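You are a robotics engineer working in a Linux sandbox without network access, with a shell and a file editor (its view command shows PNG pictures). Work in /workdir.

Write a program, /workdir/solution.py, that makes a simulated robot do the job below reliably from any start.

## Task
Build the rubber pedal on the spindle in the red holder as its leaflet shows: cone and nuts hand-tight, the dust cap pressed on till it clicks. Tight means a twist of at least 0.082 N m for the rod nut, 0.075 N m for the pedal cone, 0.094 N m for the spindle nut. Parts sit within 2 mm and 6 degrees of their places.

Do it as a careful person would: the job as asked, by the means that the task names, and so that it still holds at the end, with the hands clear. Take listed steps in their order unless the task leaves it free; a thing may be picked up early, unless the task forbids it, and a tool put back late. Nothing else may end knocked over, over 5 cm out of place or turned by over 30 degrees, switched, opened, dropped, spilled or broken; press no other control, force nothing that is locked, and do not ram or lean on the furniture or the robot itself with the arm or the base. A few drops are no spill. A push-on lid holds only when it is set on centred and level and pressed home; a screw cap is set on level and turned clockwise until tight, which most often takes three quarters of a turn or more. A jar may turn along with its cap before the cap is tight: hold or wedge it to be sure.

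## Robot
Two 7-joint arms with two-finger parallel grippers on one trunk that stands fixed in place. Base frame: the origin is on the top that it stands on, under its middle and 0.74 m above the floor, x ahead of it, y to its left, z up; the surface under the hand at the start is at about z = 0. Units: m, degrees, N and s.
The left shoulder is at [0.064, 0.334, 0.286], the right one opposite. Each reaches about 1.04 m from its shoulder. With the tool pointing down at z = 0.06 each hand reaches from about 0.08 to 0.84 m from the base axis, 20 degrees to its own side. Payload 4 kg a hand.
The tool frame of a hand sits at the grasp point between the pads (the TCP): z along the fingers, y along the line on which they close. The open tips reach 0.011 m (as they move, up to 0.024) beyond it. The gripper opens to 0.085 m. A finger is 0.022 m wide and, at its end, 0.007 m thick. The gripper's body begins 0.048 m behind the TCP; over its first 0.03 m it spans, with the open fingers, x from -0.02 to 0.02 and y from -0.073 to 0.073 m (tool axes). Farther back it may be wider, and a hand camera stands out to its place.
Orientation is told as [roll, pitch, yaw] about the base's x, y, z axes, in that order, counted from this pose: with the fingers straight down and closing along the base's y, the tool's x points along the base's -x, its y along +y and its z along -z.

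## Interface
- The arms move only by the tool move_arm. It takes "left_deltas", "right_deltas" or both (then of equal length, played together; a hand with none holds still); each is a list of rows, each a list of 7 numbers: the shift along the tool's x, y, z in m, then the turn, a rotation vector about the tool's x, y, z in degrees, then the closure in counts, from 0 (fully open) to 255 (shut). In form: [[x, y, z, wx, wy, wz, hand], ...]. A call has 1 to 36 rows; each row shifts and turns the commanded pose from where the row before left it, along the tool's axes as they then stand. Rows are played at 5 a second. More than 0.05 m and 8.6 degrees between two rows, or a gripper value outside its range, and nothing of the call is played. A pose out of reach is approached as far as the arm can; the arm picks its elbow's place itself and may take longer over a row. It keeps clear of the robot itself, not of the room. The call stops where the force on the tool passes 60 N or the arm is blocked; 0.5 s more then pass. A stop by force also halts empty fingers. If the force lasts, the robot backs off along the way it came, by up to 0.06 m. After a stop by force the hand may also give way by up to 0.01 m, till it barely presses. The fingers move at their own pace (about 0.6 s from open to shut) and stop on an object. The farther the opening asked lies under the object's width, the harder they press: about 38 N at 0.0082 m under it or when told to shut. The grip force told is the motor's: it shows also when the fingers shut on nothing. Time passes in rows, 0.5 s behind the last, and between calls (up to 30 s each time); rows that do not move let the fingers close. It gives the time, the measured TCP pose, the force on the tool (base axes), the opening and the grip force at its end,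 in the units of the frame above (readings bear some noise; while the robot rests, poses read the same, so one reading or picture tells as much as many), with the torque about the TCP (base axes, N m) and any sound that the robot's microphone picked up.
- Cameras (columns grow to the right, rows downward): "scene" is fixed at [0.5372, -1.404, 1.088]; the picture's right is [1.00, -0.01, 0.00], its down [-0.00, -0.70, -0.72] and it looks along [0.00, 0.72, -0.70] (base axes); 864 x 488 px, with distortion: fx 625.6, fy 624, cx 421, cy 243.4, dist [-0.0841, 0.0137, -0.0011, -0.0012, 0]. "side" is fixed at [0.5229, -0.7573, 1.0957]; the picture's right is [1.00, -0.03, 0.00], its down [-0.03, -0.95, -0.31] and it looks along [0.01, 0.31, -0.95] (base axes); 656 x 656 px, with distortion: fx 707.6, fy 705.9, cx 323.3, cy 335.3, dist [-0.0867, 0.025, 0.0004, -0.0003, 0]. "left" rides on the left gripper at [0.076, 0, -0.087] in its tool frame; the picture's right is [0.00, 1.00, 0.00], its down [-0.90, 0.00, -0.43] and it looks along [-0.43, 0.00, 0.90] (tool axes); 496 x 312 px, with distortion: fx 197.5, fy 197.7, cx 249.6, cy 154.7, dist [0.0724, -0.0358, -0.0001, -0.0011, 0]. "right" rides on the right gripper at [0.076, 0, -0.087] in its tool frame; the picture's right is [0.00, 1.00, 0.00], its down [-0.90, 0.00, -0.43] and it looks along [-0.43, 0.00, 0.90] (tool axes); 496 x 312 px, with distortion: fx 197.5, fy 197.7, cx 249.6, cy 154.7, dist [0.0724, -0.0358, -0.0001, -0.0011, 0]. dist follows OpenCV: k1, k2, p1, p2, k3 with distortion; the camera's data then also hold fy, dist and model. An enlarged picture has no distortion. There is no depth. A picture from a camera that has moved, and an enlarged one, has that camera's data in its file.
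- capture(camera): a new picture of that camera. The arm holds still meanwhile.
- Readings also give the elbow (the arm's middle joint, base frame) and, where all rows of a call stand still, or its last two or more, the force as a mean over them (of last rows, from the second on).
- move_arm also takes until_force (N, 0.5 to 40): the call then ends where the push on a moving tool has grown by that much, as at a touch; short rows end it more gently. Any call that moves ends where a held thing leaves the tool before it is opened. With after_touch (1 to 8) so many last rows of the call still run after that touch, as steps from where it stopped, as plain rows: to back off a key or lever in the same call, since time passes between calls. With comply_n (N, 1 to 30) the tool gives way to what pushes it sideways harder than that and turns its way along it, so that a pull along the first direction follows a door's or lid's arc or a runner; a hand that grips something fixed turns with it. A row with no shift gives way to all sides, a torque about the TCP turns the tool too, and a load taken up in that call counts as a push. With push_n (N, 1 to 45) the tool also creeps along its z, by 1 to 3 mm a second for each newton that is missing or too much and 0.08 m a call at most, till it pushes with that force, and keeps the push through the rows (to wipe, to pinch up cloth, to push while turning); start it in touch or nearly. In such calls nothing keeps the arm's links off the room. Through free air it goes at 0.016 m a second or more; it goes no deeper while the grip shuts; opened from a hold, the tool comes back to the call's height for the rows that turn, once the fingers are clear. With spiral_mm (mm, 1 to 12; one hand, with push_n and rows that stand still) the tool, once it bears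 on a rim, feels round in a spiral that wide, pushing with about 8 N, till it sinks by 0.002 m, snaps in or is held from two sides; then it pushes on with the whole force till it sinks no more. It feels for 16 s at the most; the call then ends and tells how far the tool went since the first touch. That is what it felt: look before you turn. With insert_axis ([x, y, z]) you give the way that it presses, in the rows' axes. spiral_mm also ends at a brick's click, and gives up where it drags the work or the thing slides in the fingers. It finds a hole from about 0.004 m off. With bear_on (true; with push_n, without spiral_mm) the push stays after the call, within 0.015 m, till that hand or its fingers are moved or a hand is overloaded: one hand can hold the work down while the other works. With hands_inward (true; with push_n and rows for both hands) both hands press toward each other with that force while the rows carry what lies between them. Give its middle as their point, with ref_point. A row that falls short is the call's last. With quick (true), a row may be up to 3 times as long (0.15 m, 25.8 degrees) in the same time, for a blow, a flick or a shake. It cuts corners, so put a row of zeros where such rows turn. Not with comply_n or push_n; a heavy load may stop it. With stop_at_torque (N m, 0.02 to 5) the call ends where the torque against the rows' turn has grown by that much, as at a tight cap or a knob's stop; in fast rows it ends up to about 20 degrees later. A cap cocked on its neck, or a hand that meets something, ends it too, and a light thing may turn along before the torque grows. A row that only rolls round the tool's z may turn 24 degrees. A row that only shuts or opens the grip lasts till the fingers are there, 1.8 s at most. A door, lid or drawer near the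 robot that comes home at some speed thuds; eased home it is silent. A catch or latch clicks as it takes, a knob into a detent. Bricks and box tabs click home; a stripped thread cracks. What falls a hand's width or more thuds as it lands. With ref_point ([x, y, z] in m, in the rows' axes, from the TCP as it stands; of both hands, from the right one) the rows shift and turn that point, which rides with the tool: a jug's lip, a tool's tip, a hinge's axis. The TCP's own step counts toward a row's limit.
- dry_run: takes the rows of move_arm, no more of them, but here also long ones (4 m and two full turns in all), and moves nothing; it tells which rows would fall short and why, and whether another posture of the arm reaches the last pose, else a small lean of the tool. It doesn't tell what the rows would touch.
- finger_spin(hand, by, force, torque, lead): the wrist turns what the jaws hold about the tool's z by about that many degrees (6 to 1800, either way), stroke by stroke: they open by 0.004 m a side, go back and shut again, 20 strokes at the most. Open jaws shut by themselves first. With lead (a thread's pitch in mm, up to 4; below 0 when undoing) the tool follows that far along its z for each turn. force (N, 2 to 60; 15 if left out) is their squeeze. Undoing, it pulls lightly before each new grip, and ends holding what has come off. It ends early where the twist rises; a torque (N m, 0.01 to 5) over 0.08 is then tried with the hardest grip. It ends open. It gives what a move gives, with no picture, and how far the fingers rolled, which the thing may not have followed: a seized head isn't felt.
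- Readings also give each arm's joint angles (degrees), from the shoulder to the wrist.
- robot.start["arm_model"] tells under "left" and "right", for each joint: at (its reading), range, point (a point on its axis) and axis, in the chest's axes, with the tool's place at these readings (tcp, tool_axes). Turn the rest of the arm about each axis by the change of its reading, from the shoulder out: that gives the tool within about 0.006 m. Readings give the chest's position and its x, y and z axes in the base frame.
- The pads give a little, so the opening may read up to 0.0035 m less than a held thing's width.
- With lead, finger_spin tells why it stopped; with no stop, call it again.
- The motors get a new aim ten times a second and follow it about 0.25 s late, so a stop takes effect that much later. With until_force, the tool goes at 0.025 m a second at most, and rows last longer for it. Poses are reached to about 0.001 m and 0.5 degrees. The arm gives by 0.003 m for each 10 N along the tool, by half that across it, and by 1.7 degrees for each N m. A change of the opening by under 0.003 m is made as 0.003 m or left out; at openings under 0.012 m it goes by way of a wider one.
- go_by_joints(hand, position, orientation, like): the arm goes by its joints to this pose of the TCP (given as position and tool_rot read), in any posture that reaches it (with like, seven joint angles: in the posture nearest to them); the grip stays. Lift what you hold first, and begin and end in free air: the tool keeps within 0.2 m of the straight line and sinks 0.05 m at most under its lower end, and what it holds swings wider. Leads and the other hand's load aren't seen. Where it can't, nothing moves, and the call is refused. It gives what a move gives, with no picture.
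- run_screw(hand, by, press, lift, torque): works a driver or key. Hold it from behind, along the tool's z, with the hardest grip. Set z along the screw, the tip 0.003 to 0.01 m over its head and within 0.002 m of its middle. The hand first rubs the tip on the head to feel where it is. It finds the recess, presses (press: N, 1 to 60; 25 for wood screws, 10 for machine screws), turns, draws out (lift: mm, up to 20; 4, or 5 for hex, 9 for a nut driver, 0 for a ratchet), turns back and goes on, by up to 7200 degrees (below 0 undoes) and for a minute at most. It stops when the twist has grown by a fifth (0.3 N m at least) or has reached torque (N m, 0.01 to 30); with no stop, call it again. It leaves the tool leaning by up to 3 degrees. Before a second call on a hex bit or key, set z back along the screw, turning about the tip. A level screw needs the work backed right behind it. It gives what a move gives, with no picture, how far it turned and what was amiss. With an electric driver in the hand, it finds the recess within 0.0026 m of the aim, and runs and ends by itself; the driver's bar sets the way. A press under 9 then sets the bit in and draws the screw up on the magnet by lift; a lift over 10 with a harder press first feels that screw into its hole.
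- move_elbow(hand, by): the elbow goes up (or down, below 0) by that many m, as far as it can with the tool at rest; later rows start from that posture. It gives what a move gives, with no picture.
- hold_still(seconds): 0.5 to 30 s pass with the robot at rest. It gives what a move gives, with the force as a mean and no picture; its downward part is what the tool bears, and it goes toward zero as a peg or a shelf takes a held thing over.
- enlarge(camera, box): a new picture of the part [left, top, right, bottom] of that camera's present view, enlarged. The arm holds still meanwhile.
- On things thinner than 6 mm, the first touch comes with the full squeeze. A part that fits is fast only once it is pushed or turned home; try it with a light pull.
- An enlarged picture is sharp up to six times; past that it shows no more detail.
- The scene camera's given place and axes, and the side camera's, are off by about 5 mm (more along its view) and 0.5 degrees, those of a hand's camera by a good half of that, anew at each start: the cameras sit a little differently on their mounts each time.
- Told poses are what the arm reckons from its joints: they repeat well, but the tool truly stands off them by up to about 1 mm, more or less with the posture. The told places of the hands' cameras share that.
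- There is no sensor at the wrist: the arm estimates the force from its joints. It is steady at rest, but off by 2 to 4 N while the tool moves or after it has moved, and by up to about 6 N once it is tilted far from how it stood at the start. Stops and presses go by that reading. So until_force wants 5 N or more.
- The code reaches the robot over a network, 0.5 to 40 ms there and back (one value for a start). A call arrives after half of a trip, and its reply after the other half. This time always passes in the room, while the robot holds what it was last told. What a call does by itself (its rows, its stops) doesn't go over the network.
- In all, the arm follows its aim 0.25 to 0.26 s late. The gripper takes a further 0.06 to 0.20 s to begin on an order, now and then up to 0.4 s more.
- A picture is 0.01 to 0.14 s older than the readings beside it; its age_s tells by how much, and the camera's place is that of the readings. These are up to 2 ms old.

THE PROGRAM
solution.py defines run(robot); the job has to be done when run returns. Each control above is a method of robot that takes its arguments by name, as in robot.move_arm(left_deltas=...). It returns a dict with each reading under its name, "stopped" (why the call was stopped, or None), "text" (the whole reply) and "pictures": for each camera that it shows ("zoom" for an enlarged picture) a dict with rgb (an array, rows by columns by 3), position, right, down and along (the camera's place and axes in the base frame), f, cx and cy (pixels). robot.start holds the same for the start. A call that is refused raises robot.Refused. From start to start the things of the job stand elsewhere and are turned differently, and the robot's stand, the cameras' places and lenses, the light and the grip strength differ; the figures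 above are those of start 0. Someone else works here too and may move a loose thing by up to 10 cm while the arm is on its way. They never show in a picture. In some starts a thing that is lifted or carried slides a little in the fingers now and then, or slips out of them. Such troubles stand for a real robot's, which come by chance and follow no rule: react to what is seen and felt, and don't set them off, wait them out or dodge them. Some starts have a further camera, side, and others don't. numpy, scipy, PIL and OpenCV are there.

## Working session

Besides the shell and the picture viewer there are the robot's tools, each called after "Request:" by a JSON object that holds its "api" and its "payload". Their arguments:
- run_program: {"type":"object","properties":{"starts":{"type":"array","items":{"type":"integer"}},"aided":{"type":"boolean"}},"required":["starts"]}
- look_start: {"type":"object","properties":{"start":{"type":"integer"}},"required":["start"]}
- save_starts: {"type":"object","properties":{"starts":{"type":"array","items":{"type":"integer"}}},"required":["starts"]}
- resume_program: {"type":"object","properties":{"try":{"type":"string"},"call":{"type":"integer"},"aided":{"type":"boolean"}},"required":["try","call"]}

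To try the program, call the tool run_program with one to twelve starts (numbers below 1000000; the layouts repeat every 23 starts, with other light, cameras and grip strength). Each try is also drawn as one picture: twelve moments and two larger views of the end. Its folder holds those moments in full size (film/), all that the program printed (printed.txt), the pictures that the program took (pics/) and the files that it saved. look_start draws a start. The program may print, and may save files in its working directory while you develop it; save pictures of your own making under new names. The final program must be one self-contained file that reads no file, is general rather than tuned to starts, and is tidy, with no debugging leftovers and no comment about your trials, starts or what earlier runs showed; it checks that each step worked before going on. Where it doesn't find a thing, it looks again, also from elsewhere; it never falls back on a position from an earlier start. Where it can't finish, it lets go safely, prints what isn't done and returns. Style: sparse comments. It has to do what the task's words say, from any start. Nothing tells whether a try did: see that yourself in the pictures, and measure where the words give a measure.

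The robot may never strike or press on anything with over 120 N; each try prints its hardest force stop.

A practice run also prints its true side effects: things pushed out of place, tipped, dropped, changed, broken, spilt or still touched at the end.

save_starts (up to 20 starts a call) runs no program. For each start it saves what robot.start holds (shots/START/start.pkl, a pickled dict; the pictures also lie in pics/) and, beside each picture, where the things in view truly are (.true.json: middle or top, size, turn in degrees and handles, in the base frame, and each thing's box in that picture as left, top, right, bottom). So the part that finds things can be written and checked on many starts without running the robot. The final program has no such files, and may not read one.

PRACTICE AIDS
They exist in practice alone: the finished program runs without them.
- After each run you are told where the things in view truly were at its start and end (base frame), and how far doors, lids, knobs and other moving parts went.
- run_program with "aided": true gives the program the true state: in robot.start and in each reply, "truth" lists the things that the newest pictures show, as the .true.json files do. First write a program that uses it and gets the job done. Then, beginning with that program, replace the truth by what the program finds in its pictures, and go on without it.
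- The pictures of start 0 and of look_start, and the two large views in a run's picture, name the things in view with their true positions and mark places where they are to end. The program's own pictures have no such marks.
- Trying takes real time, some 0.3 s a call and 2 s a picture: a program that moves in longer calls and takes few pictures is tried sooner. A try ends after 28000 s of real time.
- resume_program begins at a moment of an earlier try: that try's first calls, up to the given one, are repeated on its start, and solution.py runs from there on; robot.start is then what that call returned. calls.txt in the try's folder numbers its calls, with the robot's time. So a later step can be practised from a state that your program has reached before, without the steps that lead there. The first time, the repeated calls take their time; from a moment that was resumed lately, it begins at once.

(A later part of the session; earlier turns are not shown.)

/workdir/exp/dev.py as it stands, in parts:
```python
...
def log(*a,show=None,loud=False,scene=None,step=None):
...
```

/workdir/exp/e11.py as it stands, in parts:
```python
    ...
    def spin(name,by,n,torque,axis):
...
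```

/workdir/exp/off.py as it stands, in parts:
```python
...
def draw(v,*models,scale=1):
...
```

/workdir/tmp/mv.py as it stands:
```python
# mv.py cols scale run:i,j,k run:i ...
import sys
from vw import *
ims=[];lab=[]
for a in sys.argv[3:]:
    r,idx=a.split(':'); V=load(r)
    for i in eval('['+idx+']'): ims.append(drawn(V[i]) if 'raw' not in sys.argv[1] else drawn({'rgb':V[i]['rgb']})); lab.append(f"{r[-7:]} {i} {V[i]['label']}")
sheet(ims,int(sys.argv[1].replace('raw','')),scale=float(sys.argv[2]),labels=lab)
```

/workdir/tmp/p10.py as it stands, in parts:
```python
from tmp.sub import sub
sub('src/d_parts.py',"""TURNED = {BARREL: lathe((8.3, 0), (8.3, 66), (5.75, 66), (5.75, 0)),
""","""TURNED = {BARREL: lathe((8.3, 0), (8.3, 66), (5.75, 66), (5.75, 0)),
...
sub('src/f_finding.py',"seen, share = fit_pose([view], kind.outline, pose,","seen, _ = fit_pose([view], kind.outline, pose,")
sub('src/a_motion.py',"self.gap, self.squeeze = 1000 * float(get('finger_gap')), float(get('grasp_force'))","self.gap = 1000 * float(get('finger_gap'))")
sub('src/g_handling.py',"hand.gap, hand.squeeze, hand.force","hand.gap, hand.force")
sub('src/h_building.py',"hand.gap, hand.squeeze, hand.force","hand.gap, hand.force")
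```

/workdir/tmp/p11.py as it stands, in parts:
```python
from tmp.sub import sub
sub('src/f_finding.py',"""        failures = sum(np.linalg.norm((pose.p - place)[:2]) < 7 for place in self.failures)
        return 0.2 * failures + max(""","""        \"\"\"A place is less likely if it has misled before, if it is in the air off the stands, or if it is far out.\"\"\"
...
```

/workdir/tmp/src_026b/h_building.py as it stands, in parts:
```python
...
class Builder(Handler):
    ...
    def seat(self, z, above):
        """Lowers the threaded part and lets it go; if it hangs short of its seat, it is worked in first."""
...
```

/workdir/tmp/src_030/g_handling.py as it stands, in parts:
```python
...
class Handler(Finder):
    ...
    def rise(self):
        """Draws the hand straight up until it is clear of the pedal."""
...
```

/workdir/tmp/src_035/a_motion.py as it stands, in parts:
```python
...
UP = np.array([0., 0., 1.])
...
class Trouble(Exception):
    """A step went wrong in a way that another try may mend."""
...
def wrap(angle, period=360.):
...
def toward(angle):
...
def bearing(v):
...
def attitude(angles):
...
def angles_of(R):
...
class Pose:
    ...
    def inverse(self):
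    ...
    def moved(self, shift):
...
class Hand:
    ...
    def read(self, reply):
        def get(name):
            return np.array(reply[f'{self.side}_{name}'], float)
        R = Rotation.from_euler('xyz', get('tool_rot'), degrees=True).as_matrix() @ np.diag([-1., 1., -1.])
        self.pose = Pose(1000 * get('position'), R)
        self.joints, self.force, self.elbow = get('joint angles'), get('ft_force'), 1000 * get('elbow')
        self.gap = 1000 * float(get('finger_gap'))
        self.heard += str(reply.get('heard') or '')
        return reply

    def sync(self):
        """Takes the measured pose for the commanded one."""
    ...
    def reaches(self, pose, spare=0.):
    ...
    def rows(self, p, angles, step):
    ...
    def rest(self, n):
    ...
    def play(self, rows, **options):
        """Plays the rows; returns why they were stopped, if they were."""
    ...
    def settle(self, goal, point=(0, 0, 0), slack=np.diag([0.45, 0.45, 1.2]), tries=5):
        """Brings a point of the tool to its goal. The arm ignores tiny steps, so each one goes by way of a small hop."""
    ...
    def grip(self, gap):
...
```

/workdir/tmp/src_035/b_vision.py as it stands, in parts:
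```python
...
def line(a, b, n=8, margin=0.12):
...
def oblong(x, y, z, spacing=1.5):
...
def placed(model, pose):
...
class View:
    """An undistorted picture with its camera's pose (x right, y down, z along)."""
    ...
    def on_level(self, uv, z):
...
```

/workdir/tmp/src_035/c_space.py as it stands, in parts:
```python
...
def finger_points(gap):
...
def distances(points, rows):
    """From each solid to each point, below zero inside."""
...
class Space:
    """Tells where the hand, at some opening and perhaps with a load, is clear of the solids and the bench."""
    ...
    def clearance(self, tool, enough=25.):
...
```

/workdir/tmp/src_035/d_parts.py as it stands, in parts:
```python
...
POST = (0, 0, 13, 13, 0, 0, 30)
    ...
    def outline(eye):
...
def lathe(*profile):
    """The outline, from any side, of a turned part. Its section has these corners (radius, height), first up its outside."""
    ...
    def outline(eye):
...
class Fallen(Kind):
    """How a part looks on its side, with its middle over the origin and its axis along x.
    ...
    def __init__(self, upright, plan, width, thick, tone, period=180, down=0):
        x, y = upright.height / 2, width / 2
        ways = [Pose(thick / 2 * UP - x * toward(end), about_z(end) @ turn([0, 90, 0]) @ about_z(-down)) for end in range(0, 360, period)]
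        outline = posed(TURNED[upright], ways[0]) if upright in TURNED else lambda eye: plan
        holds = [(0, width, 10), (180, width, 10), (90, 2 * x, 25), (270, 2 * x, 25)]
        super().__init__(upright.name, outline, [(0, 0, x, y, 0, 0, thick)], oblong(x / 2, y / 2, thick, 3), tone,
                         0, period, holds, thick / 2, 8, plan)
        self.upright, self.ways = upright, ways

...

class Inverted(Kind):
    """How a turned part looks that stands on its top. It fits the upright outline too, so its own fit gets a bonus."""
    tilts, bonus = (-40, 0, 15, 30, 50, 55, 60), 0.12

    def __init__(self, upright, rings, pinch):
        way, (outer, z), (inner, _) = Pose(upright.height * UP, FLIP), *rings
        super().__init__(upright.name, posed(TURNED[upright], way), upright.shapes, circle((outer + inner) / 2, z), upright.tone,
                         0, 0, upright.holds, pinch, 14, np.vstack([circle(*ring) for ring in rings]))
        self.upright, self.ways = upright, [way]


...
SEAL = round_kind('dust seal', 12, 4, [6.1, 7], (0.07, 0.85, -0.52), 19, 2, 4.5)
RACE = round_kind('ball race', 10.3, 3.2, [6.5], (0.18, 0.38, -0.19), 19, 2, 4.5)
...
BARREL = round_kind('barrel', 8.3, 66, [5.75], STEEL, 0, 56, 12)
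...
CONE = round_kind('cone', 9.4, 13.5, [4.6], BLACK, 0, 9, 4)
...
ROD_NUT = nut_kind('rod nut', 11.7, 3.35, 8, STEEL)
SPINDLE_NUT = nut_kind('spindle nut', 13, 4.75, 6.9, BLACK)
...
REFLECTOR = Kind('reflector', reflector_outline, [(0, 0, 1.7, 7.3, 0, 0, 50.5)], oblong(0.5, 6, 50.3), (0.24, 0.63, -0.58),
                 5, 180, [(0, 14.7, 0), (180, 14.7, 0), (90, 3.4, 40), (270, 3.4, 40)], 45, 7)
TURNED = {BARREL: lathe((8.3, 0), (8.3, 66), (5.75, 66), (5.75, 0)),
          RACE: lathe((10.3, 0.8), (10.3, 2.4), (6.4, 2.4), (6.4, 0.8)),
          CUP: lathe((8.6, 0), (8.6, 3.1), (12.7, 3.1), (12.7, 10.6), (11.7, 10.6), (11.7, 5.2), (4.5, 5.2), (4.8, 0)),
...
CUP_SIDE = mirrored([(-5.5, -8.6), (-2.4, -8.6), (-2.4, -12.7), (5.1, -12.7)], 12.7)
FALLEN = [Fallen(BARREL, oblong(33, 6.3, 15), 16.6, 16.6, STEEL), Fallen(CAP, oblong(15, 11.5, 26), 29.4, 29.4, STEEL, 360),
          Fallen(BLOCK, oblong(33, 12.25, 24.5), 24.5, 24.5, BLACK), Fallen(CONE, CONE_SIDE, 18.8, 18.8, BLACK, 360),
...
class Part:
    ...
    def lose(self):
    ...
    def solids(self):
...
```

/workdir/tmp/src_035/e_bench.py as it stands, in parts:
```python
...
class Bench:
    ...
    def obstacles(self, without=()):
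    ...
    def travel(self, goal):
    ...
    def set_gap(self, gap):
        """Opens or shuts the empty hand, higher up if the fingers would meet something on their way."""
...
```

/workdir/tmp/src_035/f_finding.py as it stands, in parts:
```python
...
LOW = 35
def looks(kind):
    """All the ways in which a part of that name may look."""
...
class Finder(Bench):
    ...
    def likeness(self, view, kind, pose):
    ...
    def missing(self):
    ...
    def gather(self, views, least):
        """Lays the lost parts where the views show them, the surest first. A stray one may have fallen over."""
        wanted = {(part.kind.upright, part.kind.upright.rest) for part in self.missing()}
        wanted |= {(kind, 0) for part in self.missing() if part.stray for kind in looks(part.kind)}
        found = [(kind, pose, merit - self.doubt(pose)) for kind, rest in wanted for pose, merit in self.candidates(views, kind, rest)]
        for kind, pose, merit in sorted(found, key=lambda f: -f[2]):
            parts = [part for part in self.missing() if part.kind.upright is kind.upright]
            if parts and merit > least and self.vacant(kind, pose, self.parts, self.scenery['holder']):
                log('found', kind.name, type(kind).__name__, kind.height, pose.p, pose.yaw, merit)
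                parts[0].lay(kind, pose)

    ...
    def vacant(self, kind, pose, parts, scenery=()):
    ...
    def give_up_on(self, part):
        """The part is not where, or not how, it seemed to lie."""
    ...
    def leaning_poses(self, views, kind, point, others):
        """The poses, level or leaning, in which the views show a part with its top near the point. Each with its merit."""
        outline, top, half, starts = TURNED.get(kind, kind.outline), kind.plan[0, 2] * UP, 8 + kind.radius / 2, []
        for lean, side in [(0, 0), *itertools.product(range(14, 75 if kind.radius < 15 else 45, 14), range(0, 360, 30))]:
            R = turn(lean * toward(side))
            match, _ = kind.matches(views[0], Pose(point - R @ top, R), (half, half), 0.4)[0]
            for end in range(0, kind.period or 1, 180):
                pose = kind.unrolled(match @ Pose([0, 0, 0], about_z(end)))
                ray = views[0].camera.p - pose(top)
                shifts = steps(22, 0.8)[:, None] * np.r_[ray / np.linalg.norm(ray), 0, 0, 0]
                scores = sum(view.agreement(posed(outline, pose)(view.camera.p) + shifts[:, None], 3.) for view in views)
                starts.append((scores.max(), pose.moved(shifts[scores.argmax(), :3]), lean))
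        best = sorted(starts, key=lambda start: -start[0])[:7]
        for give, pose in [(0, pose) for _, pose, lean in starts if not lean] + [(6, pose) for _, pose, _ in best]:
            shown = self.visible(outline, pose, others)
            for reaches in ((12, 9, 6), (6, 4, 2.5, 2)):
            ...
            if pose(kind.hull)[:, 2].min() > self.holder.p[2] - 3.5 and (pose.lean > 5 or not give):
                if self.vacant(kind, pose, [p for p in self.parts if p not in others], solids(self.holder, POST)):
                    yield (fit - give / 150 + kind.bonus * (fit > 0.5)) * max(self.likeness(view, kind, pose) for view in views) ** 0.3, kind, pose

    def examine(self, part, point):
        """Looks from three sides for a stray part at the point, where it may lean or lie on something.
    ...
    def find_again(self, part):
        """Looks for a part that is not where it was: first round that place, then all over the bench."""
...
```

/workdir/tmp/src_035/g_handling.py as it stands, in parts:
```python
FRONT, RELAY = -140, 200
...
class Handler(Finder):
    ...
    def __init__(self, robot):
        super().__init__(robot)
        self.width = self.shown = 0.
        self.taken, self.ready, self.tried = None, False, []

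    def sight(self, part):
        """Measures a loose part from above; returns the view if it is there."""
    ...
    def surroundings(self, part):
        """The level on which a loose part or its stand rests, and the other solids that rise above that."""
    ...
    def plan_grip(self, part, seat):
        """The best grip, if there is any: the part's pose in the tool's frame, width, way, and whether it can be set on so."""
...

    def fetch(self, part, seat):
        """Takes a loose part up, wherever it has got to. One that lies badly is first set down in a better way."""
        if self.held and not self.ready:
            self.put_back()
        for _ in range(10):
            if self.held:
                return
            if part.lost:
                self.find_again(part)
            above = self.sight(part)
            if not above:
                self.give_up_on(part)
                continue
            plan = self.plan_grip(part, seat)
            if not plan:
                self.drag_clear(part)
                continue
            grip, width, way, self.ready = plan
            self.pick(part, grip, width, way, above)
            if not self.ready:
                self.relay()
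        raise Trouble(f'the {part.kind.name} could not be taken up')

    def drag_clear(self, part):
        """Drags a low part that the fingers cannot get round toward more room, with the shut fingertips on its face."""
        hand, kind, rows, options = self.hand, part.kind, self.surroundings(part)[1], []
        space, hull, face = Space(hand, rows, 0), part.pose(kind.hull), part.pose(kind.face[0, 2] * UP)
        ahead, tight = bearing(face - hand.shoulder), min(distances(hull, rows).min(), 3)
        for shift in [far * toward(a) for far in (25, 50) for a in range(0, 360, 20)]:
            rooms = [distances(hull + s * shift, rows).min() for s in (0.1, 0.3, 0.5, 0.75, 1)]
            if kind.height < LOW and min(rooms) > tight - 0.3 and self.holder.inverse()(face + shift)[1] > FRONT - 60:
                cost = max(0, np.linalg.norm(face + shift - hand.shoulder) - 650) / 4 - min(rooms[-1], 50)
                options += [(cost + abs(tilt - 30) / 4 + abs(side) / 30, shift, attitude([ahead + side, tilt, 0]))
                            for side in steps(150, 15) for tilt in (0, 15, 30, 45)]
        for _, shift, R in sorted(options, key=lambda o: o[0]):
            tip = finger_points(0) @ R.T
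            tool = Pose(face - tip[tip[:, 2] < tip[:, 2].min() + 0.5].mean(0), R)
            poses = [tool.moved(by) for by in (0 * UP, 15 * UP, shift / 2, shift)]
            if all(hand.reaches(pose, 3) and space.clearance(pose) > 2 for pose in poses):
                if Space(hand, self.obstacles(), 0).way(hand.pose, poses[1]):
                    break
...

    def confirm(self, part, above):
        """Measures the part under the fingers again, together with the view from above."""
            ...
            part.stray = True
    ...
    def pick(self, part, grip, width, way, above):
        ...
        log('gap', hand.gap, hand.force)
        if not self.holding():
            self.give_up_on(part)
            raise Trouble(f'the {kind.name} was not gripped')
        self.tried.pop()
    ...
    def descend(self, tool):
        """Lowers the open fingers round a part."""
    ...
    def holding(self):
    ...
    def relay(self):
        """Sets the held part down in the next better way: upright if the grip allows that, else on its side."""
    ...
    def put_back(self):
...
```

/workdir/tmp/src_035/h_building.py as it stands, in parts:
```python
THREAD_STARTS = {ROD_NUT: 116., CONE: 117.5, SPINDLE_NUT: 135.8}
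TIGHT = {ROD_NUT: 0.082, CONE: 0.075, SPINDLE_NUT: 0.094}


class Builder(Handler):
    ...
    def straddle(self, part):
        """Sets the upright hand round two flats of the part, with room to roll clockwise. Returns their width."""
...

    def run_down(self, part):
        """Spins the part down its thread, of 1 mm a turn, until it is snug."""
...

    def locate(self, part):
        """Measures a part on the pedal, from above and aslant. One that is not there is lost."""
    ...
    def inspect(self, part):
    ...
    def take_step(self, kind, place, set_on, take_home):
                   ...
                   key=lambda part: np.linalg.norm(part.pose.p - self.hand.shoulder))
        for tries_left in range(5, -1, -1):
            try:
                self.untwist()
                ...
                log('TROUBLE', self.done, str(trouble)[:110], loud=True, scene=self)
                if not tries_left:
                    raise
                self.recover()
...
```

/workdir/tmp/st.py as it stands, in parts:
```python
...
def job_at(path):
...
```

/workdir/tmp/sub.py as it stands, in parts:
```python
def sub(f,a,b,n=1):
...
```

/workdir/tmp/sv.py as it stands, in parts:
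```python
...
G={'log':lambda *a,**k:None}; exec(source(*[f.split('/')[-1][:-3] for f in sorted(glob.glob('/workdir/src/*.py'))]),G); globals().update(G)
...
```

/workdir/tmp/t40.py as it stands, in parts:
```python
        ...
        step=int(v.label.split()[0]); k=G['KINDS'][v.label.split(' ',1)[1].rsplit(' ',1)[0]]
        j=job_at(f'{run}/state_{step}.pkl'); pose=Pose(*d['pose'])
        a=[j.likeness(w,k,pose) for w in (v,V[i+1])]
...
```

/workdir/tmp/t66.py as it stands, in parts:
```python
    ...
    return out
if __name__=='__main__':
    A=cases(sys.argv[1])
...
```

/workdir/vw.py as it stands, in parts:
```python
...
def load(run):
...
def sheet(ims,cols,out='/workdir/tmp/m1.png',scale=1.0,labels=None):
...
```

```bash
cd /workdir && ./py tmp/mv.py 4raw 0.6 035_start39:143,144,145,172 035_start42:157,158,159 035_start47:202,203 035_start49:118 035_start50:194,210 && python3 tmp/t58.py 035 | cut -c1-210 | head -60
```

```text
runs/035_start23
    [572] DROP cone [-29.43 -26.42 165.5 ] travel 1 -> pedal cone [ 86.7 -138.6 9.1] yaw 101.00 tilt 90 => ok 167
    [752] DROP brass washer [-58.69 -50.33 148.55] travel 1 -> brass washer [-56.8 -78.3 1.1] yaw -33.00 tilt 0 => FAIL
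    [878] STOPPED move_arm stopped in row 3 (right hand): the held thing left t -> brass washer [-53.3 -88.9 1.1] yaw -36.00 tilt 0 => FAIL
runs/035_start34
    [633] DROP spindle nut [-112.85 -23.08 129.72] travel 1 -> spindle nut [-159.7 -15.8 5.5] yaw -169.00 tilt 0 => ok 132
runs/035_start37
    [126] DROP ball race [-140.85 -106.37 120.4 ] travel 1 -> pedal ball race [-168.3 -132.6 2.4] yaw -125.00 tilt 180 => ok 62
    [655] DROP brass washer [-60.4 -51.19 152. ] travel 1 -> brass washer [-58.7 -47. 1.4] yaw 72.00 tilt 180 => FAIL
runs/035_start38
    [561] DROP ball race [-57.17 -52.04 152.39] travel 1 -> pedal ball race [-54. -53.7 2.2] yaw -57.00 tilt 0 => ok 65
    [642] DROP cone [-29.88 -26.46 165.12] travel 1 -> pedal cone [ -5.3 -109.6 7.2] yaw 129.00 tilt 180 => ok 123
    [895] DROP dust cap [-43.83 -38.1 124.92] travel 1 ->  => ok 130
runs/035_start39
    [335] STOPPED move_arm stopped in row 4 (right hand): the held thing left t ->  => ok 62
    [335] DROP outer plate [223.56 -8.61 98.51] travel 1 ->  => ok 62
    [461] DROP rod nut [ 122.22 -123.27 114.4 ] travel 1 -> rod nut [ 197.7 -131.3 6.2] yaw -46.00 tilt 90 => FAIL
runs/035_start40
    [515] DROP race cup [ 10.06 -55.39 128.21] travel 1 -> race cup [-10.6 -71.3 6. ] yaw -137.00 tilt 0 => ok 63
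    [591] DROP ball race [ 0.06 -0.03 168.15] travel 1 -> pedal ball race [ 9.3 -40.2 8. ] yaw 90.00 tilt 31 => ok 141
    [745] DROP cone [-16.4 -22.64 159.15] travel 1 -> pedal cone [ -10.1 -176.7 8. ] yaw 6.00 tilt 180 => ok 173
    [930] DROP brass washer [ -68.01 -108.15 132.41] travel 1 -> brass washer [-116. -91.6 2. ] yaw -69.00 tilt 0 => FAIL
runs/035_start41
    [184] DROP barrel [-278.32 -26.95 106.12] travel 1 -> pedal barrel [-308.4 -61.5 9.7] yaw -34.00 tilt 90 => ok 67
    [263] DROP tread block [ -45.72 -177.83 105.56] travel 1 -> tread block [ 357. 312.4 -726.3] yaw 91.00 tilt 90 => FAIL
runs/035_start42
    [248] DROP tread block [-175.24 81.31 108.44] travel 1 -> tread block [-136.4 110.4 13.7] yaw -132.00 tilt 90 => ok 102
    [397] DROP reflector [ 99.65 -28.97 165.28] travel 1 -> pedal reflector [132.1 -69.4 2.7] yaw -108.00 tilt 90 => ok 128
    [576] DROP rod nut [ 14.64 -8.93 167.29] travel 1 -> rod nut [ -17.9 -224.8 6.7] yaw -131.00 tilt 90 => FAIL
runs/035_start47
    [377] DROP rod nut [-106.15 17.43 110.71] travel 1 -> rod nut [-120.2 29.7 5.1] yaw -84.00 tilt 0 => ok 85
    [567] DROP ball race [-60.08 -70.45 149.24] travel 1 -> pedal ball race [-86.5 -75. 12.1] yaw 49.00 tilt 90 => FAIL
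runs/035_start48
    [188] DROP barrel [-31.15 -24.25 166.22] travel 1 -> pedal barrel [-96.7 -41.3 33.7] yaw 4.00 tilt 0 => ok 59
    [291] DROP tread block [-29.82 0.66 145.38] travel 1 -> tread block [-29.5 0.5 74.7] yaw 134.00 tilt 0 => ok 18
    [355] DROP reflector [ -9.92 9.29 165.71] travel 1 -> pedal reflector [-5.5 42.9 8.7] yaw 45.00 tilt 104 => ok 249
    [649] DROP rod nut [ 44.23 -87.4 87.6 ] travel 1 ->  => ok 87
    [803] DROP race cup [ 2.07 116.87 291.42] travel 1 -> race cup [ 7.2 113.6 5.7] yaw -47.00 tilt 0 => ok 65
    [882] DROP ball race [-129.88 -143.09 109.18] travel 1 -> pedal ball race [-121.4 -143.8 20.7] yaw -111.00 tilt 57 => ok 261
    [1080] STOPPED move_arm stopped in row 16 (right hand): the held thing left -> pedal ball race [ 11.5 -95.7 2.7] yaw -12.00 tilt 180 | brass washer [ -90.3 -142.4 20.7] yaw -48.00 tilt 0 => ok 63
    [1155] DROP cone [-128.52 -7.29 122.37] travel 1 -> pedal cone [-192.2 86.7 9.7] yaw 143.00 tilt 90 => ok 174
    [1340] DROP brass washer [-50.48 -59.51 153.27] travel 1 -> brass washer [-71.9 -87.2 1.7] yaw 54.00 tilt 180 => FAIL
runs/035_start49
    [190] STOPPED move_arm stopped in row 8 (right hand): the held thing left t -> pedal barrel [ 124. -113.1 38.8] yaw -141.00 tilt 113 => ok 127
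    [331] STOPPED move_arm stopped in row 21 (right hand): the held thing left  -> tread block [-137.5 -26.5 11.8] yaw 148.00 tilt 90 => ok 82
    [456] DROP reflector [ 52.2 46.42 164.65] travel 1 -> pedal reflector [78.3 41.8 18.8] yaw -56.00 tilt 121 => FAIL
runs/035_start50
    [380] DROP rod nut [-102.67 -36.59 118.39] travel 1 -> rod nut [-127.5 -37.2 4.7] yaw 98.00 tilt 0 => ok 86
    [485] DROP rod nut [-30.91 2.17 129.33] travel 1 -> rod nut [-29.3 0.4 120.7] yaw 137.00 tilt 1 => ok 50
    [547] DROP race cup [ 198.89 -148.86 105.27] travel 1 -> race cup [ 185.1 -153. 5.7] yaw -162.00 tilt 0 => ok 62
    [622] DROP ball race [-69.32 -65.42 146.97] travel 1 -> pedal ball race [-104.9 -88.1 2.7] yaw -42.00 tilt 0 => ok 63
    [697] DROP cone [ 85.19 39.35 165.47] travel 1 -> pedal cone [ 87.3 124.2 9.7] yaw -119.00 tilt 90 => ok 745
    [1458] DROP brass washer [ -0.45 -0.48 146.9 ] travel 1 -> brass washer [ 0.4 0.4 129.7] yaw -46.00 tilt 0 => ok 17
    [1489] DROP spindle nut [ -0.55 -0.84 148.27] travel 1 -> spindle nut [ 0.4 0.4 139.7] yaw -108.00 tilt 0 => ok 53
    [1554] DROP dust cap [ 32.68 -102.12 118.14] travel 1 ->  => ok 71
```

View /workdir/tmp/m1.png

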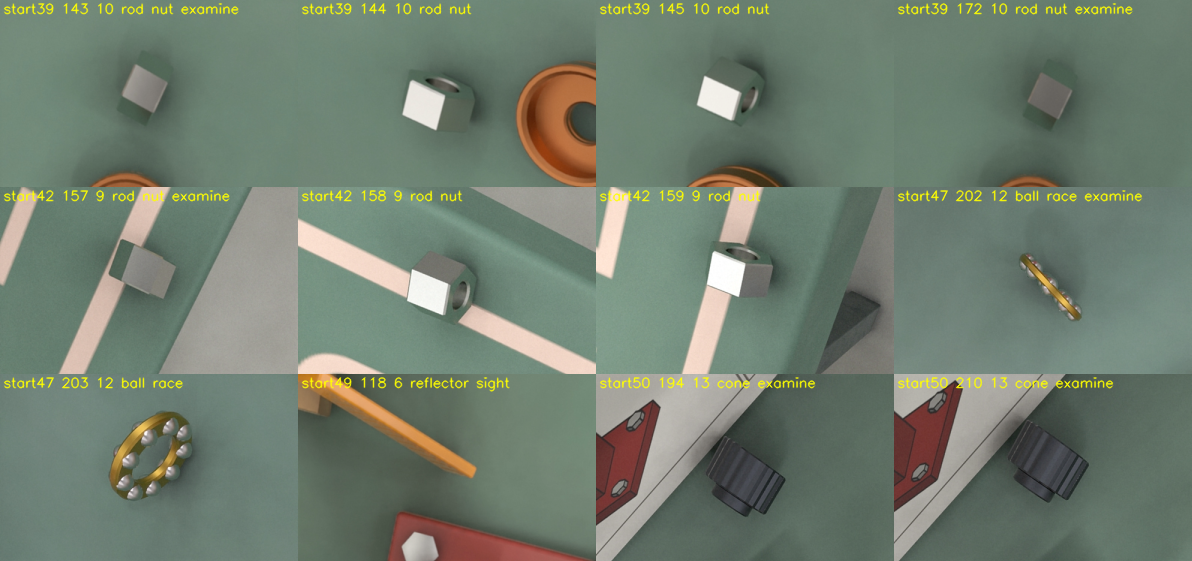

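```bash
cd /workdir && rm -rf tmp/src_036 && cp -r src tmp/src_036 && cat > tmp/p40.py <<'EOF'
from tmp.sub import sub
import re
def between(f,a,b,new):
    s=open(f).read(); i=s.index(a); j=s.index(b,i); open(f,'w').write(s[:i]+new+s[j:])
H='src/h_building.py'; Gh='src/g_handling.py'; D='src/d_parts.py'; F='src/f_finding.py'; A='src/a_motion.py'
between(H,'    def run_down(self, part):','    def locate(self, part):','''    def spin(self, by, **options):
        """Lets the fingers spin what is between them clockwise. Returns why they stopped, if they did."""
        reply = self.hand.read(self.robot.finger_spin(hand=self.hand.side, by=by, lead=1., **options))
        log('spin', options, reply['fingers rolled'], reply['strokes'], reply['stopped'], self.hand.pose.p - self.hand.aim, self.hand.gap)
        self.hand.sync()
        return reply['stopped'] or ''

    def run_down(self, part):
        """Spins the part down its thread, of 1 mm a turn; tells whether it has come snug."""
        hand, turns, width = self.hand, (part.pose.p - part.seat.p)[2], self.straddle(part)
        start, angles = hand.aim, hand.angles
        for rolled in range(2, int(turns) + 7, 2):
            stopped = self.spin(720, torque=0.05)
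            astray = abs(hand.gap - width - 8) > 3 or hand.pose.p[2] > start[2] + 3
            if stopped or astray:
                break
            hand.play(hand.rows(start - min(rolled, turns) * UP, angles, 3) + hand.rest(1))
        self.rise()
        return resisted(stopped) and not astray

    def tighten(self, part):
        """Rolls the hardest grip on until it slips round the part; tells whether the part is tight.

        The wrist's torque reads too coarsely for that. But only a tight nut forces the fingers apart with its corners,
        and the round cone is tried with a spin at the twist asked for.
        """
        hand, width, gaps = self.hand, self.straddle(part), []
        hand.grip(0)
        log('hard grip', hand.gap)
        while len(gaps) < 11 and -1.5 < hand.gap - width < 3:
            hand.play([row for _ in range(3) for row in hand.rows(hand.aim, hand.angles - [5, 0, 0], 1)])
            gaps.append(hand.gap)
        hand.grip(width + 8)
        tight = len(gaps) == 11
        if tight and part.kind is CONE:
            hand.play(hand.rows(hand.aim, hand.angles + [90, 0, 0], 1))
            tight = resisted(self.spin(60, force=40, torque=CONE_TWIST))
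        elif tight:
            tight = max(gaps[-5:]) > min(gaps) + 0.9
        log('tighten', tight, np.array(gaps), hand.force, loud=not tight)
        self.rise()
        return tight

    def screw_down(self, part):
        snug = self.run_down(part)
        self.inspect(part)
        if not (snug and self.tighten(part)):
            raise Trouble(f'the {part.kind.name} does not come tight')

''')
sub(H,"TIGHT = {ROD_NUT: 0.082, CONE: 0.075, SPINDLE_NUT: 0.094}\n","""CONE_TWIST = 0.08
TRIES, PATIENCE = 25, 900


def resisted(stop):
    return 'twist' in stop or 'too hard' in stop
""")
sub(H,"""        for tries_left in range(5, -1, -1):
            try:""","""        deadline = self.hand.time + PATIENCE
        for tries_left in reversed(range(TRIES)):
            try:""")
sub(H,"                if not tries_left:\n","                if not tries_left or self.hand.time > deadline:\n")
sub(A,"        self.gap = 1000 * float(get('finger_gap'))\n","        self.gap, self.time = 1000 * float(get('finger_gap')), float(reply['time_s'])\n")

# lying nuts and rings on edge
sub(D,"""FALLEN = [Fallen(BARREL""","""FALLEN = [lying_nut(ROD_NUT, 11.7), lying_nut(SPINDLE_NUT, 13),
          Fallen(RACE, oblong(0.8, 8, 16), 20.6, 20.6, RACE.tone, 360), Fallen(SEAL, oblong(2, 9, 19), 24, 24, SEAL.tone, 360),
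          Fallen(BARREL""")
sub(D,"""class Inverted(Kind):""","""def lying_nut(upright, flats):
    x, y = upright.height / 2, flats / 12 ** 0.5
    slopes = [line((i * x, j * y, flats), (i * x, 2 * j * y, flats / 2), 3) for i in (-1, 1) for j in (-1, 1)]
    corners = [line((-x, 2 * j * y, flats / 2), (x, 2 * j * y, flats / 2), 4) for j in (-1, 1)]
    return Fallen(upright, np.vstack([oblong(x, y, flats, 0.8), *slopes, *corners]), 4 * y, flats, upright.tone)


class Inverted(Kind):""")
sub(D,"""          RACE: lathe(""","""          SEAL: lathe((12, 0), (12, 4), (6.6, 4), (6.6, 0)),
          RACE: lathe(""")
sub(D,"x, y = upright.height / 2, width / 2\n","x, y = upright.height / 2, width / 2\n")
EOF
PYTHONPATH=. python3 tmp/p40.py && cat tmp/sub.py && grep -n "period" src/*.py | cut -c1-190
```

```text
def sub(f,a,b,n=1):
    f='/workdir/'+f; s=open(f).read(); assert s.count(a)==n,(f,a,s.count(a)); open(f,'w').write(s.replace(a,b))
src/a_motion.py:35:def wrap(angle, period=360.):
src/a_motion.py:36:    return (angle + period / 2) % period - period / 2
src/d_parts.py:115:    laid out. period: the turn after which it looks the same, 0 if round. holds: each a heading in its frame, the width
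src/d_parts.py:121:    def __init__(self, name, outline, shapes, face, tone, rest, period, holds, pinch, depth, plan=None):
src/d_parts.py:123:        self.rest, self.period, self.holds, self.pinch, self.depth = rest, period, holds, pinch, depth
src/d_parts.py:124:        self.turns = steps(30 if period == 60 else 6 * bool(period), 6)
src/d_parts.py:141:        yaws = np.arange(0, self.period or 1, min(12, 130 * pixel / self.radius))
src/d_parts.py:163:    def __init__(self, upright, plan, width, thick, tone, period=180, down=0):
src/d_parts.py:165:        ways = [Pose(thick / 2 * UP - x * toward(end), about_z(end) @ turn([0, 90, 0]) @ about_z(-down)) for end in range(0, 360, period)]
src/d_parts.py:169:                         0, period, holds, thick / 2, 8, plan)
src/f_finding.py:65:                seen, _ = fit_pose([view], kind.outline, pose, [1, 1, 0.1, 0, 0, 3 * bool(kind.period)], reaches=(3, 2))
src/f_finding.py:174:            for end in range(0, kind.period or 1, 180):
src/f_finding.py:206:        if same and kind.period == 180 and pose.R[:, 0] @ part.pose.R[:, 0] < 0:
src/g_handling.py:50:        pose, share = spot(view, outline, part.pose, 8, [1, 1, 0.3, 0, 0, 3 * bool(kind.period)], turns)
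src/g_handling.py:60:        for yaw in np.arange(0, 360, kind.period or 15):
src/g_handling.py:117:                key = (way, heading % (kind.period or 1), tilt, roll) if direct and part.pose.lean < 5 else None
src/g_handling.py:200:        kind, turning = part.kind, 2 * bool(part.kind.period)
src/h_building.py:202:        turning, found = 3 * bool(kind.period), []
```

```bash
cd /workdir && cat > tmp/p41.py <<'EOF'
from tmp.sub import sub
def between(f,a,b,new):
    s=open(f).read(); i=s.index(a); j=s.index(b,i); open(f,'w').write(s[:i]+new+s[j:])
H='src/h_building.py'; Gh='src/g_handling.py'; D='src/d_parts.py'; F='src/f_finding.py'; A='src/a_motion.py'
sub(D,"RACE.tone, 360), Fallen(SEAL, oblong(2, 9, 19), 24, 24, SEAL.tone, 360),","RACE.tone), Fallen(SEAL, oblong(2, 9, 19), 24, 24, SEAL.tone),")
between(Gh,'    def fetch(self, part, seat):','    def confirm(self, part, above):','''    def fetch(self, part, seat):
        """Takes a loose part up, wherever it has got to. One that lies badly is first swept free, or set down in a better way."""
        if self.held and not self.ready:
            self.put_back()
        for _ in range(6):
            if self.held:
                return
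            if part.lost:
                self.find_again(part)
            above = self.misses < 4 and self.sight(part)
            if not above:
                self.misses = 0
                self.give_up_on(part)
                continue
            self.misses += 1
            plan = self.plan_grip(part, seat)
            if (not plan or self.misses == 3 and part.pose.lean > 5) and self.sweep(part) or not plan:
                continue
            grip, width, way, self.ready = plan
            self.pick(part, grip, width, way, above)
            self.misses = 0
            if not self.ready:
                self.relay()
        raise Trouble(f'the {part.kind.name} could not be taken up')

    def sweeps(self, part):
        """Ways to sweep a low part toward more room, the best first: the tool's pose behind it, and its shift."""
        (floor, rows), hull, options = self.surroundings(part), part.pose(part.kind.hull), []
        middle = np.r_[hull.mean(0)[:2], floor + 1.5]
        ahead, tight = bearing(middle - self.hand.shoulder), min(distances(hull, rows).min(), 3)
        for way, far in itertools.product(range(0, 360, 15), (20, 45)):
            shift = far * toward(way)
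            rooms = [distances(hull + s * shift, rows).min() for s in (0.1, 0.3, 0.5, 0.75, 1)]
            if part.kind.plan[0, 2] > LOW or min(rooms) < tight - 0.3 or self.holder.inverse()(middle + shift)[1] < FRONT - 60:
                continue
            cost = max(0, np.linalg.norm(middle + shift - self.hand.shoulder) - 650) / 4 - min(rooms[-1], 40)
            for askew, side, tilt in itertools.product((0, -30, 30), range(0, 360, 90), (0, 15, 30, 45)):
                R, normal = attitude([way + askew + side, tilt, 0]), toward(way + askew)
                tips = finger_points(0) @ R.T
                tips = tips[tips[:, 2] < tips[:, 2].min() + np.ptp(hull[:, 2]) + 3]
                foot = tips[tips[:, 2] < tips[:, 2].min() + 0.5].mean(0)
                back = ((tips - foot) @ normal).max() - ((hull - middle) @ normal).min() + 4
                for beside in (0, -5, 5):
                    tool = Pose(middle - foot - back * normal + beside * np.cross(UP, normal), R)
                    awkward = abs(askew) / 6 + abs(beside) + tilt / 5 + abs(wrap(way + askew + side - ahead)) / 30
                    options.append((cost + awkward, tool, shift + 4 * normal))
        return [option[1:] for option in sorted(options, key=lambda o: o[0])]

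    def sweep(self, part):
        """Sweeps a part off what it leans on or out of a corner, with the shut fingertips; tells whether there is room for that."""
        hand = self.hand
        space, whole = Space(hand, self.surroundings(part)[1], 0), Space(hand, self.obstacles(), 0)
        for tool, shift in self.sweeps(part):
            poses = [tool.moved(by) for by in (0 * UP, shift / 3, 2 * shift / 3, shift, shift + 25 * UP, 12 * UP, 25 * UP)]
            if all(hand.reaches(pose, 3) for pose in poses) and all(space.clearance(pose, 3) > 1.5 for pose in poses):
                if whole.way(hand.pose, poses[-1]):
                    break
        else:
            return False
        log('sweep', self.holder.R.T @ shift, angles_of(tool.R))
        self.set_gap(0)
        self.travel(poses[-1])
        hand.settle(tool.moved(20 * UP))
        self.descend(tool)
        hand.shift(shift, 3, until_force=10)
        log('swept', hand.pose.p - tool.p - shift, hand.force)
        part.pose, part.stray = part.pose.moved((hand.pose.p - tool.p) * [0.85, 0.85, 0]), True
        self.rise()
        return True

''')
sub(Gh,"self.taken, self.ready, self.tried = None, False, []","self.taken, self.ready, self.tried, self.misses = None, False, [], 0")
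sub(Gh,"""        if not self.holding():
            self.give_up_on(part)
            raise Trouble(f'the {kind.name} was not gripped')""","""        if not self.holding():
            raise Trouble(f'the {kind.name} was not gripped')""")
sub(F,"wanted |= {(kind, 0) for part in self.missing() if part.stray for kind in looks(part.kind)}","wanted |= {(kind, 0) for part in self.missing() if part.stray for kind in looks(part.kind) if kind is not REFLECTOR}")
sub(F,"""if self.vacant(kind, pose, [p for p in self.parts if p not in others], solids(self.holder, POST)):
                    yield (fit - give / 150 + kind.bonus * (fit > 0.5)) * max(self.likeness(view, kind, pose) for view in views) ** 0.3, kind, pose""",
"""if self.vacant(kind, pose, [p for p in self.parts if p not in others], solids(self.holder, POST) + self.scenery['leaflet']):
                    fit += kind.bonus * (fit > 0.5) - give / 150 - max(0, pose.lean - 45) / 300
                    yield fit * max(self.likeness(view, kind, pose) for view in views) ** 0.3, kind, pose""")
EOF
PYTHONPATH=. python3 tmp/p41.py && cat > tmp/t70.py <<'EOF'
# replays examinations of build runs: RUN:index:kind
from tmp.st import *
import sys
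from multiprocessing import Pool
KINDS=G['KINDS']
def one(a):
    run,i,name=a; D=load(run); step=int(D[i]['label'].split()[0])
    j=job_at(f'{run}/state_{step}.pkl'); kind=KINDS[name]
    V=[View(D[k],Pose(D[k]['cp'],D[k]['cR'])) for k in range(i,i+3)]
    A=sum(np.eye(3)-np.outer(r,r) for r in [(v.on_level(v.size/2,0)-v.camera.p)/np.linalg.norm(v.on_level(v.size/2,0)-v.camera.p) for v in V])
    b=sum((np.eye(3)-np.outer(r,r))@v.camera.p for v in V for r in [(v.on_level(v.size/2,0)-v.camera.p)/np.linalg.norm(v.on_level(v.size/2,0)-v.camera.p)])
    point=np.linalg.solve(A,b)
    part=next(p for p in j.parts if p.kind.upright is kind and not p.fitted); part.lose()
    it=iter(V); L=[]; G['log']=lambda *a,**k:L.append((a,k)); j.overlook=lambda *a,**k:True; j.camera.look=lambda *a,**k:next(it); t0=time.time()
    j.examine(part,point)
    if not L: return f'{run[-2:]}#{i} none',[]
    a,k=L[-1]; pose=k['show'][2]; kind=next(x for x in G['looks'](part.kind) if x.outline is k['show'][1])
    return f"{run[-2:]}#{i} {name} {a[2]} {a[3].round()} lean {a[4]:.0f} m {a[5]:.2f} {list(map(float,a[6].values()))} {time.time()-t0:.0f}s",[draw(v,placed(kind.outline(pose.inverse()(v.camera.p)),pose)) for v in V]
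if __name__=='__main__':
    A=[]
    for arg in sys.argv[1:]:
        run,_,ids=arg.partition(':'); D=load(run)
        for i,d in enumerate(D):
            if 'examine' in d['label'] and (not ids or str(i) in ids.split(',')) and i+2<len(D):
                A.append((run,i,' '.join(d['label'].split()[1:]).replace(' examine','').replace(' both','')))
    with Pool(2) as P: R=P.map(one,A,1)
    print('\n'.join(r[0] for r in R))
    sheet([im[30:282,90:406] for r in R[:12] for im in r[1]],6,scale=0.7,labels=[r[0][:8] for r in R[:12] for im in r[1]])
EOF
cat tmp/sv.py | head -40; OMP_NUM_THREADS=1 timeout 570 ./py tmp/t70.py 035_start39 035_start42:157 035_start47:202
```

```text
from exp.off import *
import json,time,glob
G={'log':lambda *a,**k:None}; exec(source(*[f.split('/')[-1][:-3] for f in sorted(glob.glob('/workdir/src/*.py'))]),G); globals().update(G)
TRUE={'dust seal':SEAL,'pedal ball race':RACE,'inner plate':INNER_PLATE,'pedal barrel':BARREL,'tread block':BLOCK,'pedal reflector':REFLECTOR,'outer plate':OUTER_PLATE,'race cup':CUP,'brass washer':WASHER,'rod nut':ROD_NUT,'pedal cone':CONE,'spindle nut':SPINDLE_NUT}
STARTS=[1,2,3,4,5,6,8,11,15,18]
def data(s,run='022'):
    V=[v for v in views(G,f'{run}_start{s}') if v.label=='pano']; H=Pose(*extra(f'{run}_start{s}')['holder'])
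    T=[Part(TRUE[t['name']],Pose([1000*t['centre'][0],1000*t['centre'][1],TRUE[t['name']].rest],about_z(t['yaw']))) for t in json.load(open(f'shots/{s%23}/pics/000_scene.true.json'))['things']]
    return V,H,T
39#106 outer plate Kind [224.  -5.  12.] lean 0 m 0.96 [0.96] 3s
39#143 rod nut Fallen [ 199. -131.    0.] lean 0 m 0.71 [0.23, 0.71] 4s
39#146 rod nut Kind [-48. -14.   9.] lean 65 m 0.08 [0.08, 0.05] 4s
39#149 rod nut Fallen [-29. -12.   2.] lean 28 m 0.00 [0.0, 0.0] 5s
39#152 rod nut Kind [ 29. -12.   7.] lean 44 m 0.00 [0.0, 0.0] 5s
39#159 rod nut Fallen [177. 222.  12.] lean 66 m 0.20 [0.15, 0.2] 4s
39#172 rod nut Fallen [ 198. -131.    0.] lean 0 m 0.65 [0.22, 0.65] 4s
39#178 rod nut Kind [-49.  -5.   7.] lean 69 m 0.08 [0.08, 0.06] 5s
39#181 none
39#187 none
39#200 rod nut Fallen [ 199. -131.   -0.] lean 0 m 0.69 [0.22, 0.69] 4s
39#203 rod nut Kind [-49.  -5.   6.] lean 69 m 0.08 [0.08, 0.07] 5s
39#215 rod nut Fallen [169. 166.  20.] lean 28 m 0.20 [0.15, 0.2] 3s
39#228 rod nut Fallen [ 199. -131.   -0.] lean 0 m 0.69 [0.24, 0.69] 3s
39#231 rod nut Kind [-49. -10.   9.] lean 69 m 0.10 [0.1, 0.07] 4s
39#234 rod nut Kind [ 28. -19.   7.] lean 0 m 0.00 [0.0, 0.0] 4s
39#257 rod nut Fallen [ 198. -131.   -1.] lean 0 m 0.69 [0.24, 0.69] 3s
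39#260 rod nut Kind [-49.  -5.   7.] lean 69 m 0.08 [0.08, 0.07] 4s
39#263 rod nut Fallen [-29. -12.   0.] lean 21 m 0.00 [0.0, 0.0] 4s
39#275 rod nut Kind [217. 176.  -1.] lean 18 m 0.31 [0.31, 0.24] 4s
39#288 rod nut Fallen [ 198. -131.    1.] lean 0 m 0.68 [0.27, 0.68] 4s
39#291 rod nut Kind [-49.  -6.   7.] lean 69 m 0.08 [0.08, 0.06] 5s
39#303 rod nut Fallen [164. 196.  11.] lean 23 m 0.26 [0.2, 0.26] 4s
39#316 rod nut Fallen [ 198. -131.   -0.] lean 0 m 0.69 [0.24, 0.69] 4s
39#322 rod nut Kind [-49.  -5.   7.] lean 69 m 0.08 [0.08, 0.03] 5s
39#325 rod nut Kind [ 27. -18.   5.] lean 0 m 0.00 [0.0, 0.0] 5s
39#344 rod nut Fallen [ 198. -131.   -0.] lean 0 m 0.67 [0.22, 0.67] 4s
39#347 rod nut Kind [-50.  -5.   7.] lean 69 m 0.08 [0.08, 0.05] 5s
39#350 rod nut Kind [  9. -22.  15.] lean 41 m 0.00 [0.0, 0.0] 5s
39#357 rod nut Kind [225. 223.   9.] lean 29 m 0.21 [0.21, 0.0] 4s
39#370 rod nut Fallen [ 198. -131.   -0.] lean 0 m 0.69 [0.25, 0.69] 4s
39#373 rod nut Kind [-49.  -3.   7.] lean 69 m 0.09 [0.09, 0.06] 4s
39#380 rod nut Kind [ 28. -19.   8.] lean 0 m 0.00 [0.0, 0.0] 4s
39#386 rod nut Fallen [209. 222.  -1.] lean 0 m 0.21 [0.18, 0.21] 4s
39#399 rod nut Fallen [ 198. -131.    0.] lean 0 m 0.68 [0.24, 0.68] 4s
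39#402 rod nut Kind [-48. -14.   8.] lean 65 m 0.07 [0.07, 0.06] 4s
39#405 rod nut Fallen [11. -3. 10.] lean 75 m 0.00 [0.0, 0.0] 5s
39#414 rod nut Fallen [486. -91.  24.] lean 78 m 0.10 [0.02, 0.1] 4s
39#430 rod nut Fallen [ 198. -131.    0.] lean 0 m 0.68 [0.21, 0.68] 4s
39#433 rod nut Kind [-49.  -5.   7.] lean 69 m 0.08 [0.08, 0.07] 5s
39#439 rod nut Kind [22. -8. 18.] lean 68 m -0.00 [-0.0, 0.0] 5s
39#445 rod nut Kind [179. 199.   5.] lean 62 m 0.25 [0.25, 0.18] 4s
39#458 rod nut Fallen [ 198. -131.    0.] lean 0 m 0.70 [0.25, 0.7] 4s
39#464 rod nut Kind [-49.  -6.   6.] lean 69 m 0.08 [0.08, 0.05] 4s
39#473 rod nut Fallen [210. 203.  22.] lean 44 m 0.27 [0.19, 0.27] 4s
39#486 rod nut Fallen [ 198. -131.    0.] lean 0 m 0.70 [0.22, 0.7] 4s
39#489 rod nut Fallen [-45. -16.   6.] lean 65 m 0.12 [0.06, 0.12] 4s
39#501 rod nut Kind [178. 191.  17.] lean 68 m 0.45 [0.45, 0.22] 3s
39#504 rod nut Kind [177. 185.  35.] lean 44 m 0.31 [0.31, 0.3] 4s
39#517 rod nut Kind [169. 167.  16.] lean 75 m 0.40 [0.4, 0.39] 3s
39#520 rod nut Kind [175. 166.  21.] lean 74 m 0.38 [0.38, 0.35] 3s
39#523 rod nut Kind [207. 132.   5.] lean 67 m 0.27 [0.27, 0.15] 3s
39#536 rod nut Kind [171. 167.  18.] lean 75 m 0.43 [0.43, 0.37] 4s
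39#539 rod nut Kind [172. 166.  19.] lean 61 m 0.35 [0.35, 0.32] 4s
39#542 rod nut Fallen [196. 124.  20.] lean 74 m 0.32 [-0.0, 0.32] 4s
39#555 rod nut Kind [178. 167.  17.] lean 75 m 0.48 [0.48, 0.37] 4s
39#558 rod nut Fallen [156. 184.  18.] lean 42 m 0.35 [0.02, 0.35] 4s
39#571 rod nut Fallen [181. 168.  11.] lean 37 m 0.37 [0.1, 0.37] 4s
39#574 rod nut Fallen [ 198. -131.   -0.] lean 0 m 0.67 [0.26, 0.67] 4s
39#577 rod nut Fallen [220. 229.  24.] lean 30 m 0.21 [0.15, 0.21] 4s
39#590 rod nut Kind [179. 166.  20.] lean 75 m 0.49 [0.49, 0.4] 4s
39#593 rod nut Kind [172. 166.  19.] lean 69 m 0.36 [0.36, 0.32] 4s
39#596 rod nut Fallen [199. 126.  13.] lean 73 m 0.35 [0.1, 0.35] 4s
39#599 rod nut Kind [212.  87.   8.] lean 0 m 0.00 [0.0, -0.04] 4s
39#618 rod nut Kind [178. 167.  17.] lean 75 m 0.41 [0.41, 0.38] 4s
39#621 rod nut Kind [174. 166.  21.] lean 74 m 0.44 [0.44, 0.39] 4s
39#624 rod nut Kind [217. 128.  19.] lean 73 m 0.41 [0.41, 0.33] 4s
39#627 rod nut Kind [210.  84.  27.] lean 0 m 0.00 [0.0, -0.01] 4s
39#640 rod nut Kind [175. 167.  16.] lean 75 m 0.40 [0.4, 0.36] 4s
39#643 rod nut Kind [165. 166.  21.] lean 73 m 0.43 [0.43, 0.38] 4s
39#648 rod nut Kind [208. 133.   3.] lean 69 m 0.33 [0.33, 0.0] 4s
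39#651 rod nut Fallen [200. 101.   3.] lean 0 m 0.00 [0.0, 0.0] 4s
39#664 rod nut Fallen [163. 164.  15.] lean 76 m 0.42 [0.39, 0.42] 4s
39#667 rod nut Kind [182. 165.  22.] lean 62 m 0.34 [0.34, 0.33] 4s
39#680 rod nut Kind [179. 168.  16.] lean 75 m 0.43 [0.43, 0.4] 4s
39#683 rod nut Kind [172. 166.  22.] lean 74 m 0.46 [0.46, 0.38] 4s
39#686 rod nut Kind [181. 158.   6.] lean 67 m 0.44 [0.44, 0.35] 4s
39#689 rod nut Fallen [203. 129.  10.] lean 15 m 0.25 [0.0, 0.25] 4s
39#702 rod nut Kind [191. 168.  16.] lean 75 m 0.39 [0.39, 0.39] 3s
39#705 rod nut Kind [178. 163.   9.] lean 76 m 0.53 [0.53, 0.31] 3s
39#708 rod nut Kind [198. 159.   4.] lean 74 m 0.38 [0.38, 0.36] 3s
39#711 rod nut Kind [211. 128.   3.] lean 69 m 0.42 [0.42, 0.25] 4s
39#724 rod nut Kind [187. 168.  14.] lean 75 m 0.42 [0.42, 0.38] 4s
39#727 rod nut Kind [184. 166.  21.] lean 74 m 0.48 [0.48, 0.39] 4s
42#157 rod nut Fallen [ -18. -241.   27.] lean 68 m 0.38 [0.26, 0.38] 4s
47#202 ball race Fallen [-87. -77.   4.] lean 0 m 0.14 [0.1, 0.14] 4s
```

```bash
cd /workdir && OMP_NUM_THREADS=1 timeout 570 ./py tmp/t70.py 035_start39:143,590,705,686 035_start42:157 035_start47:202 035_start50:194,210; grep -n "def sheet" -A8 exp/off.py
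```

```text
39#143 rod nut Fallen [ 199. -131.    0.] lean 0 m 0.71 [0.23, 0.71] 4s
39#590 rod nut Kind [179. 166.  20.] lean 75 m 0.49 [0.49, 0.4] 4s
39#686 rod nut Kind [181. 158.   6.] lean 67 m 0.44 [0.44, 0.35] 4s
39#705 rod nut Kind [178. 163.   9.] lean 76 m 0.53 [0.53, 0.31] 4s
42#157 rod nut Fallen [ -18. -241.   27.] lean 68 m 0.38 [0.26, 0.38] 4s
47#202 ball race Fallen [-87. -77.   4.] lean 0 m 0.14 [0.1, 0.14] 4s
50#194 cone Fallen [ 87. 124.  -1.] lean 0 m 0.58 [0.25, 0.58, 0.23] 9s
50#210 cone Fallen [ 88. 124.   0.] lean 0 m 0.57 [0.26, 0.57, 0.24] 9s
```

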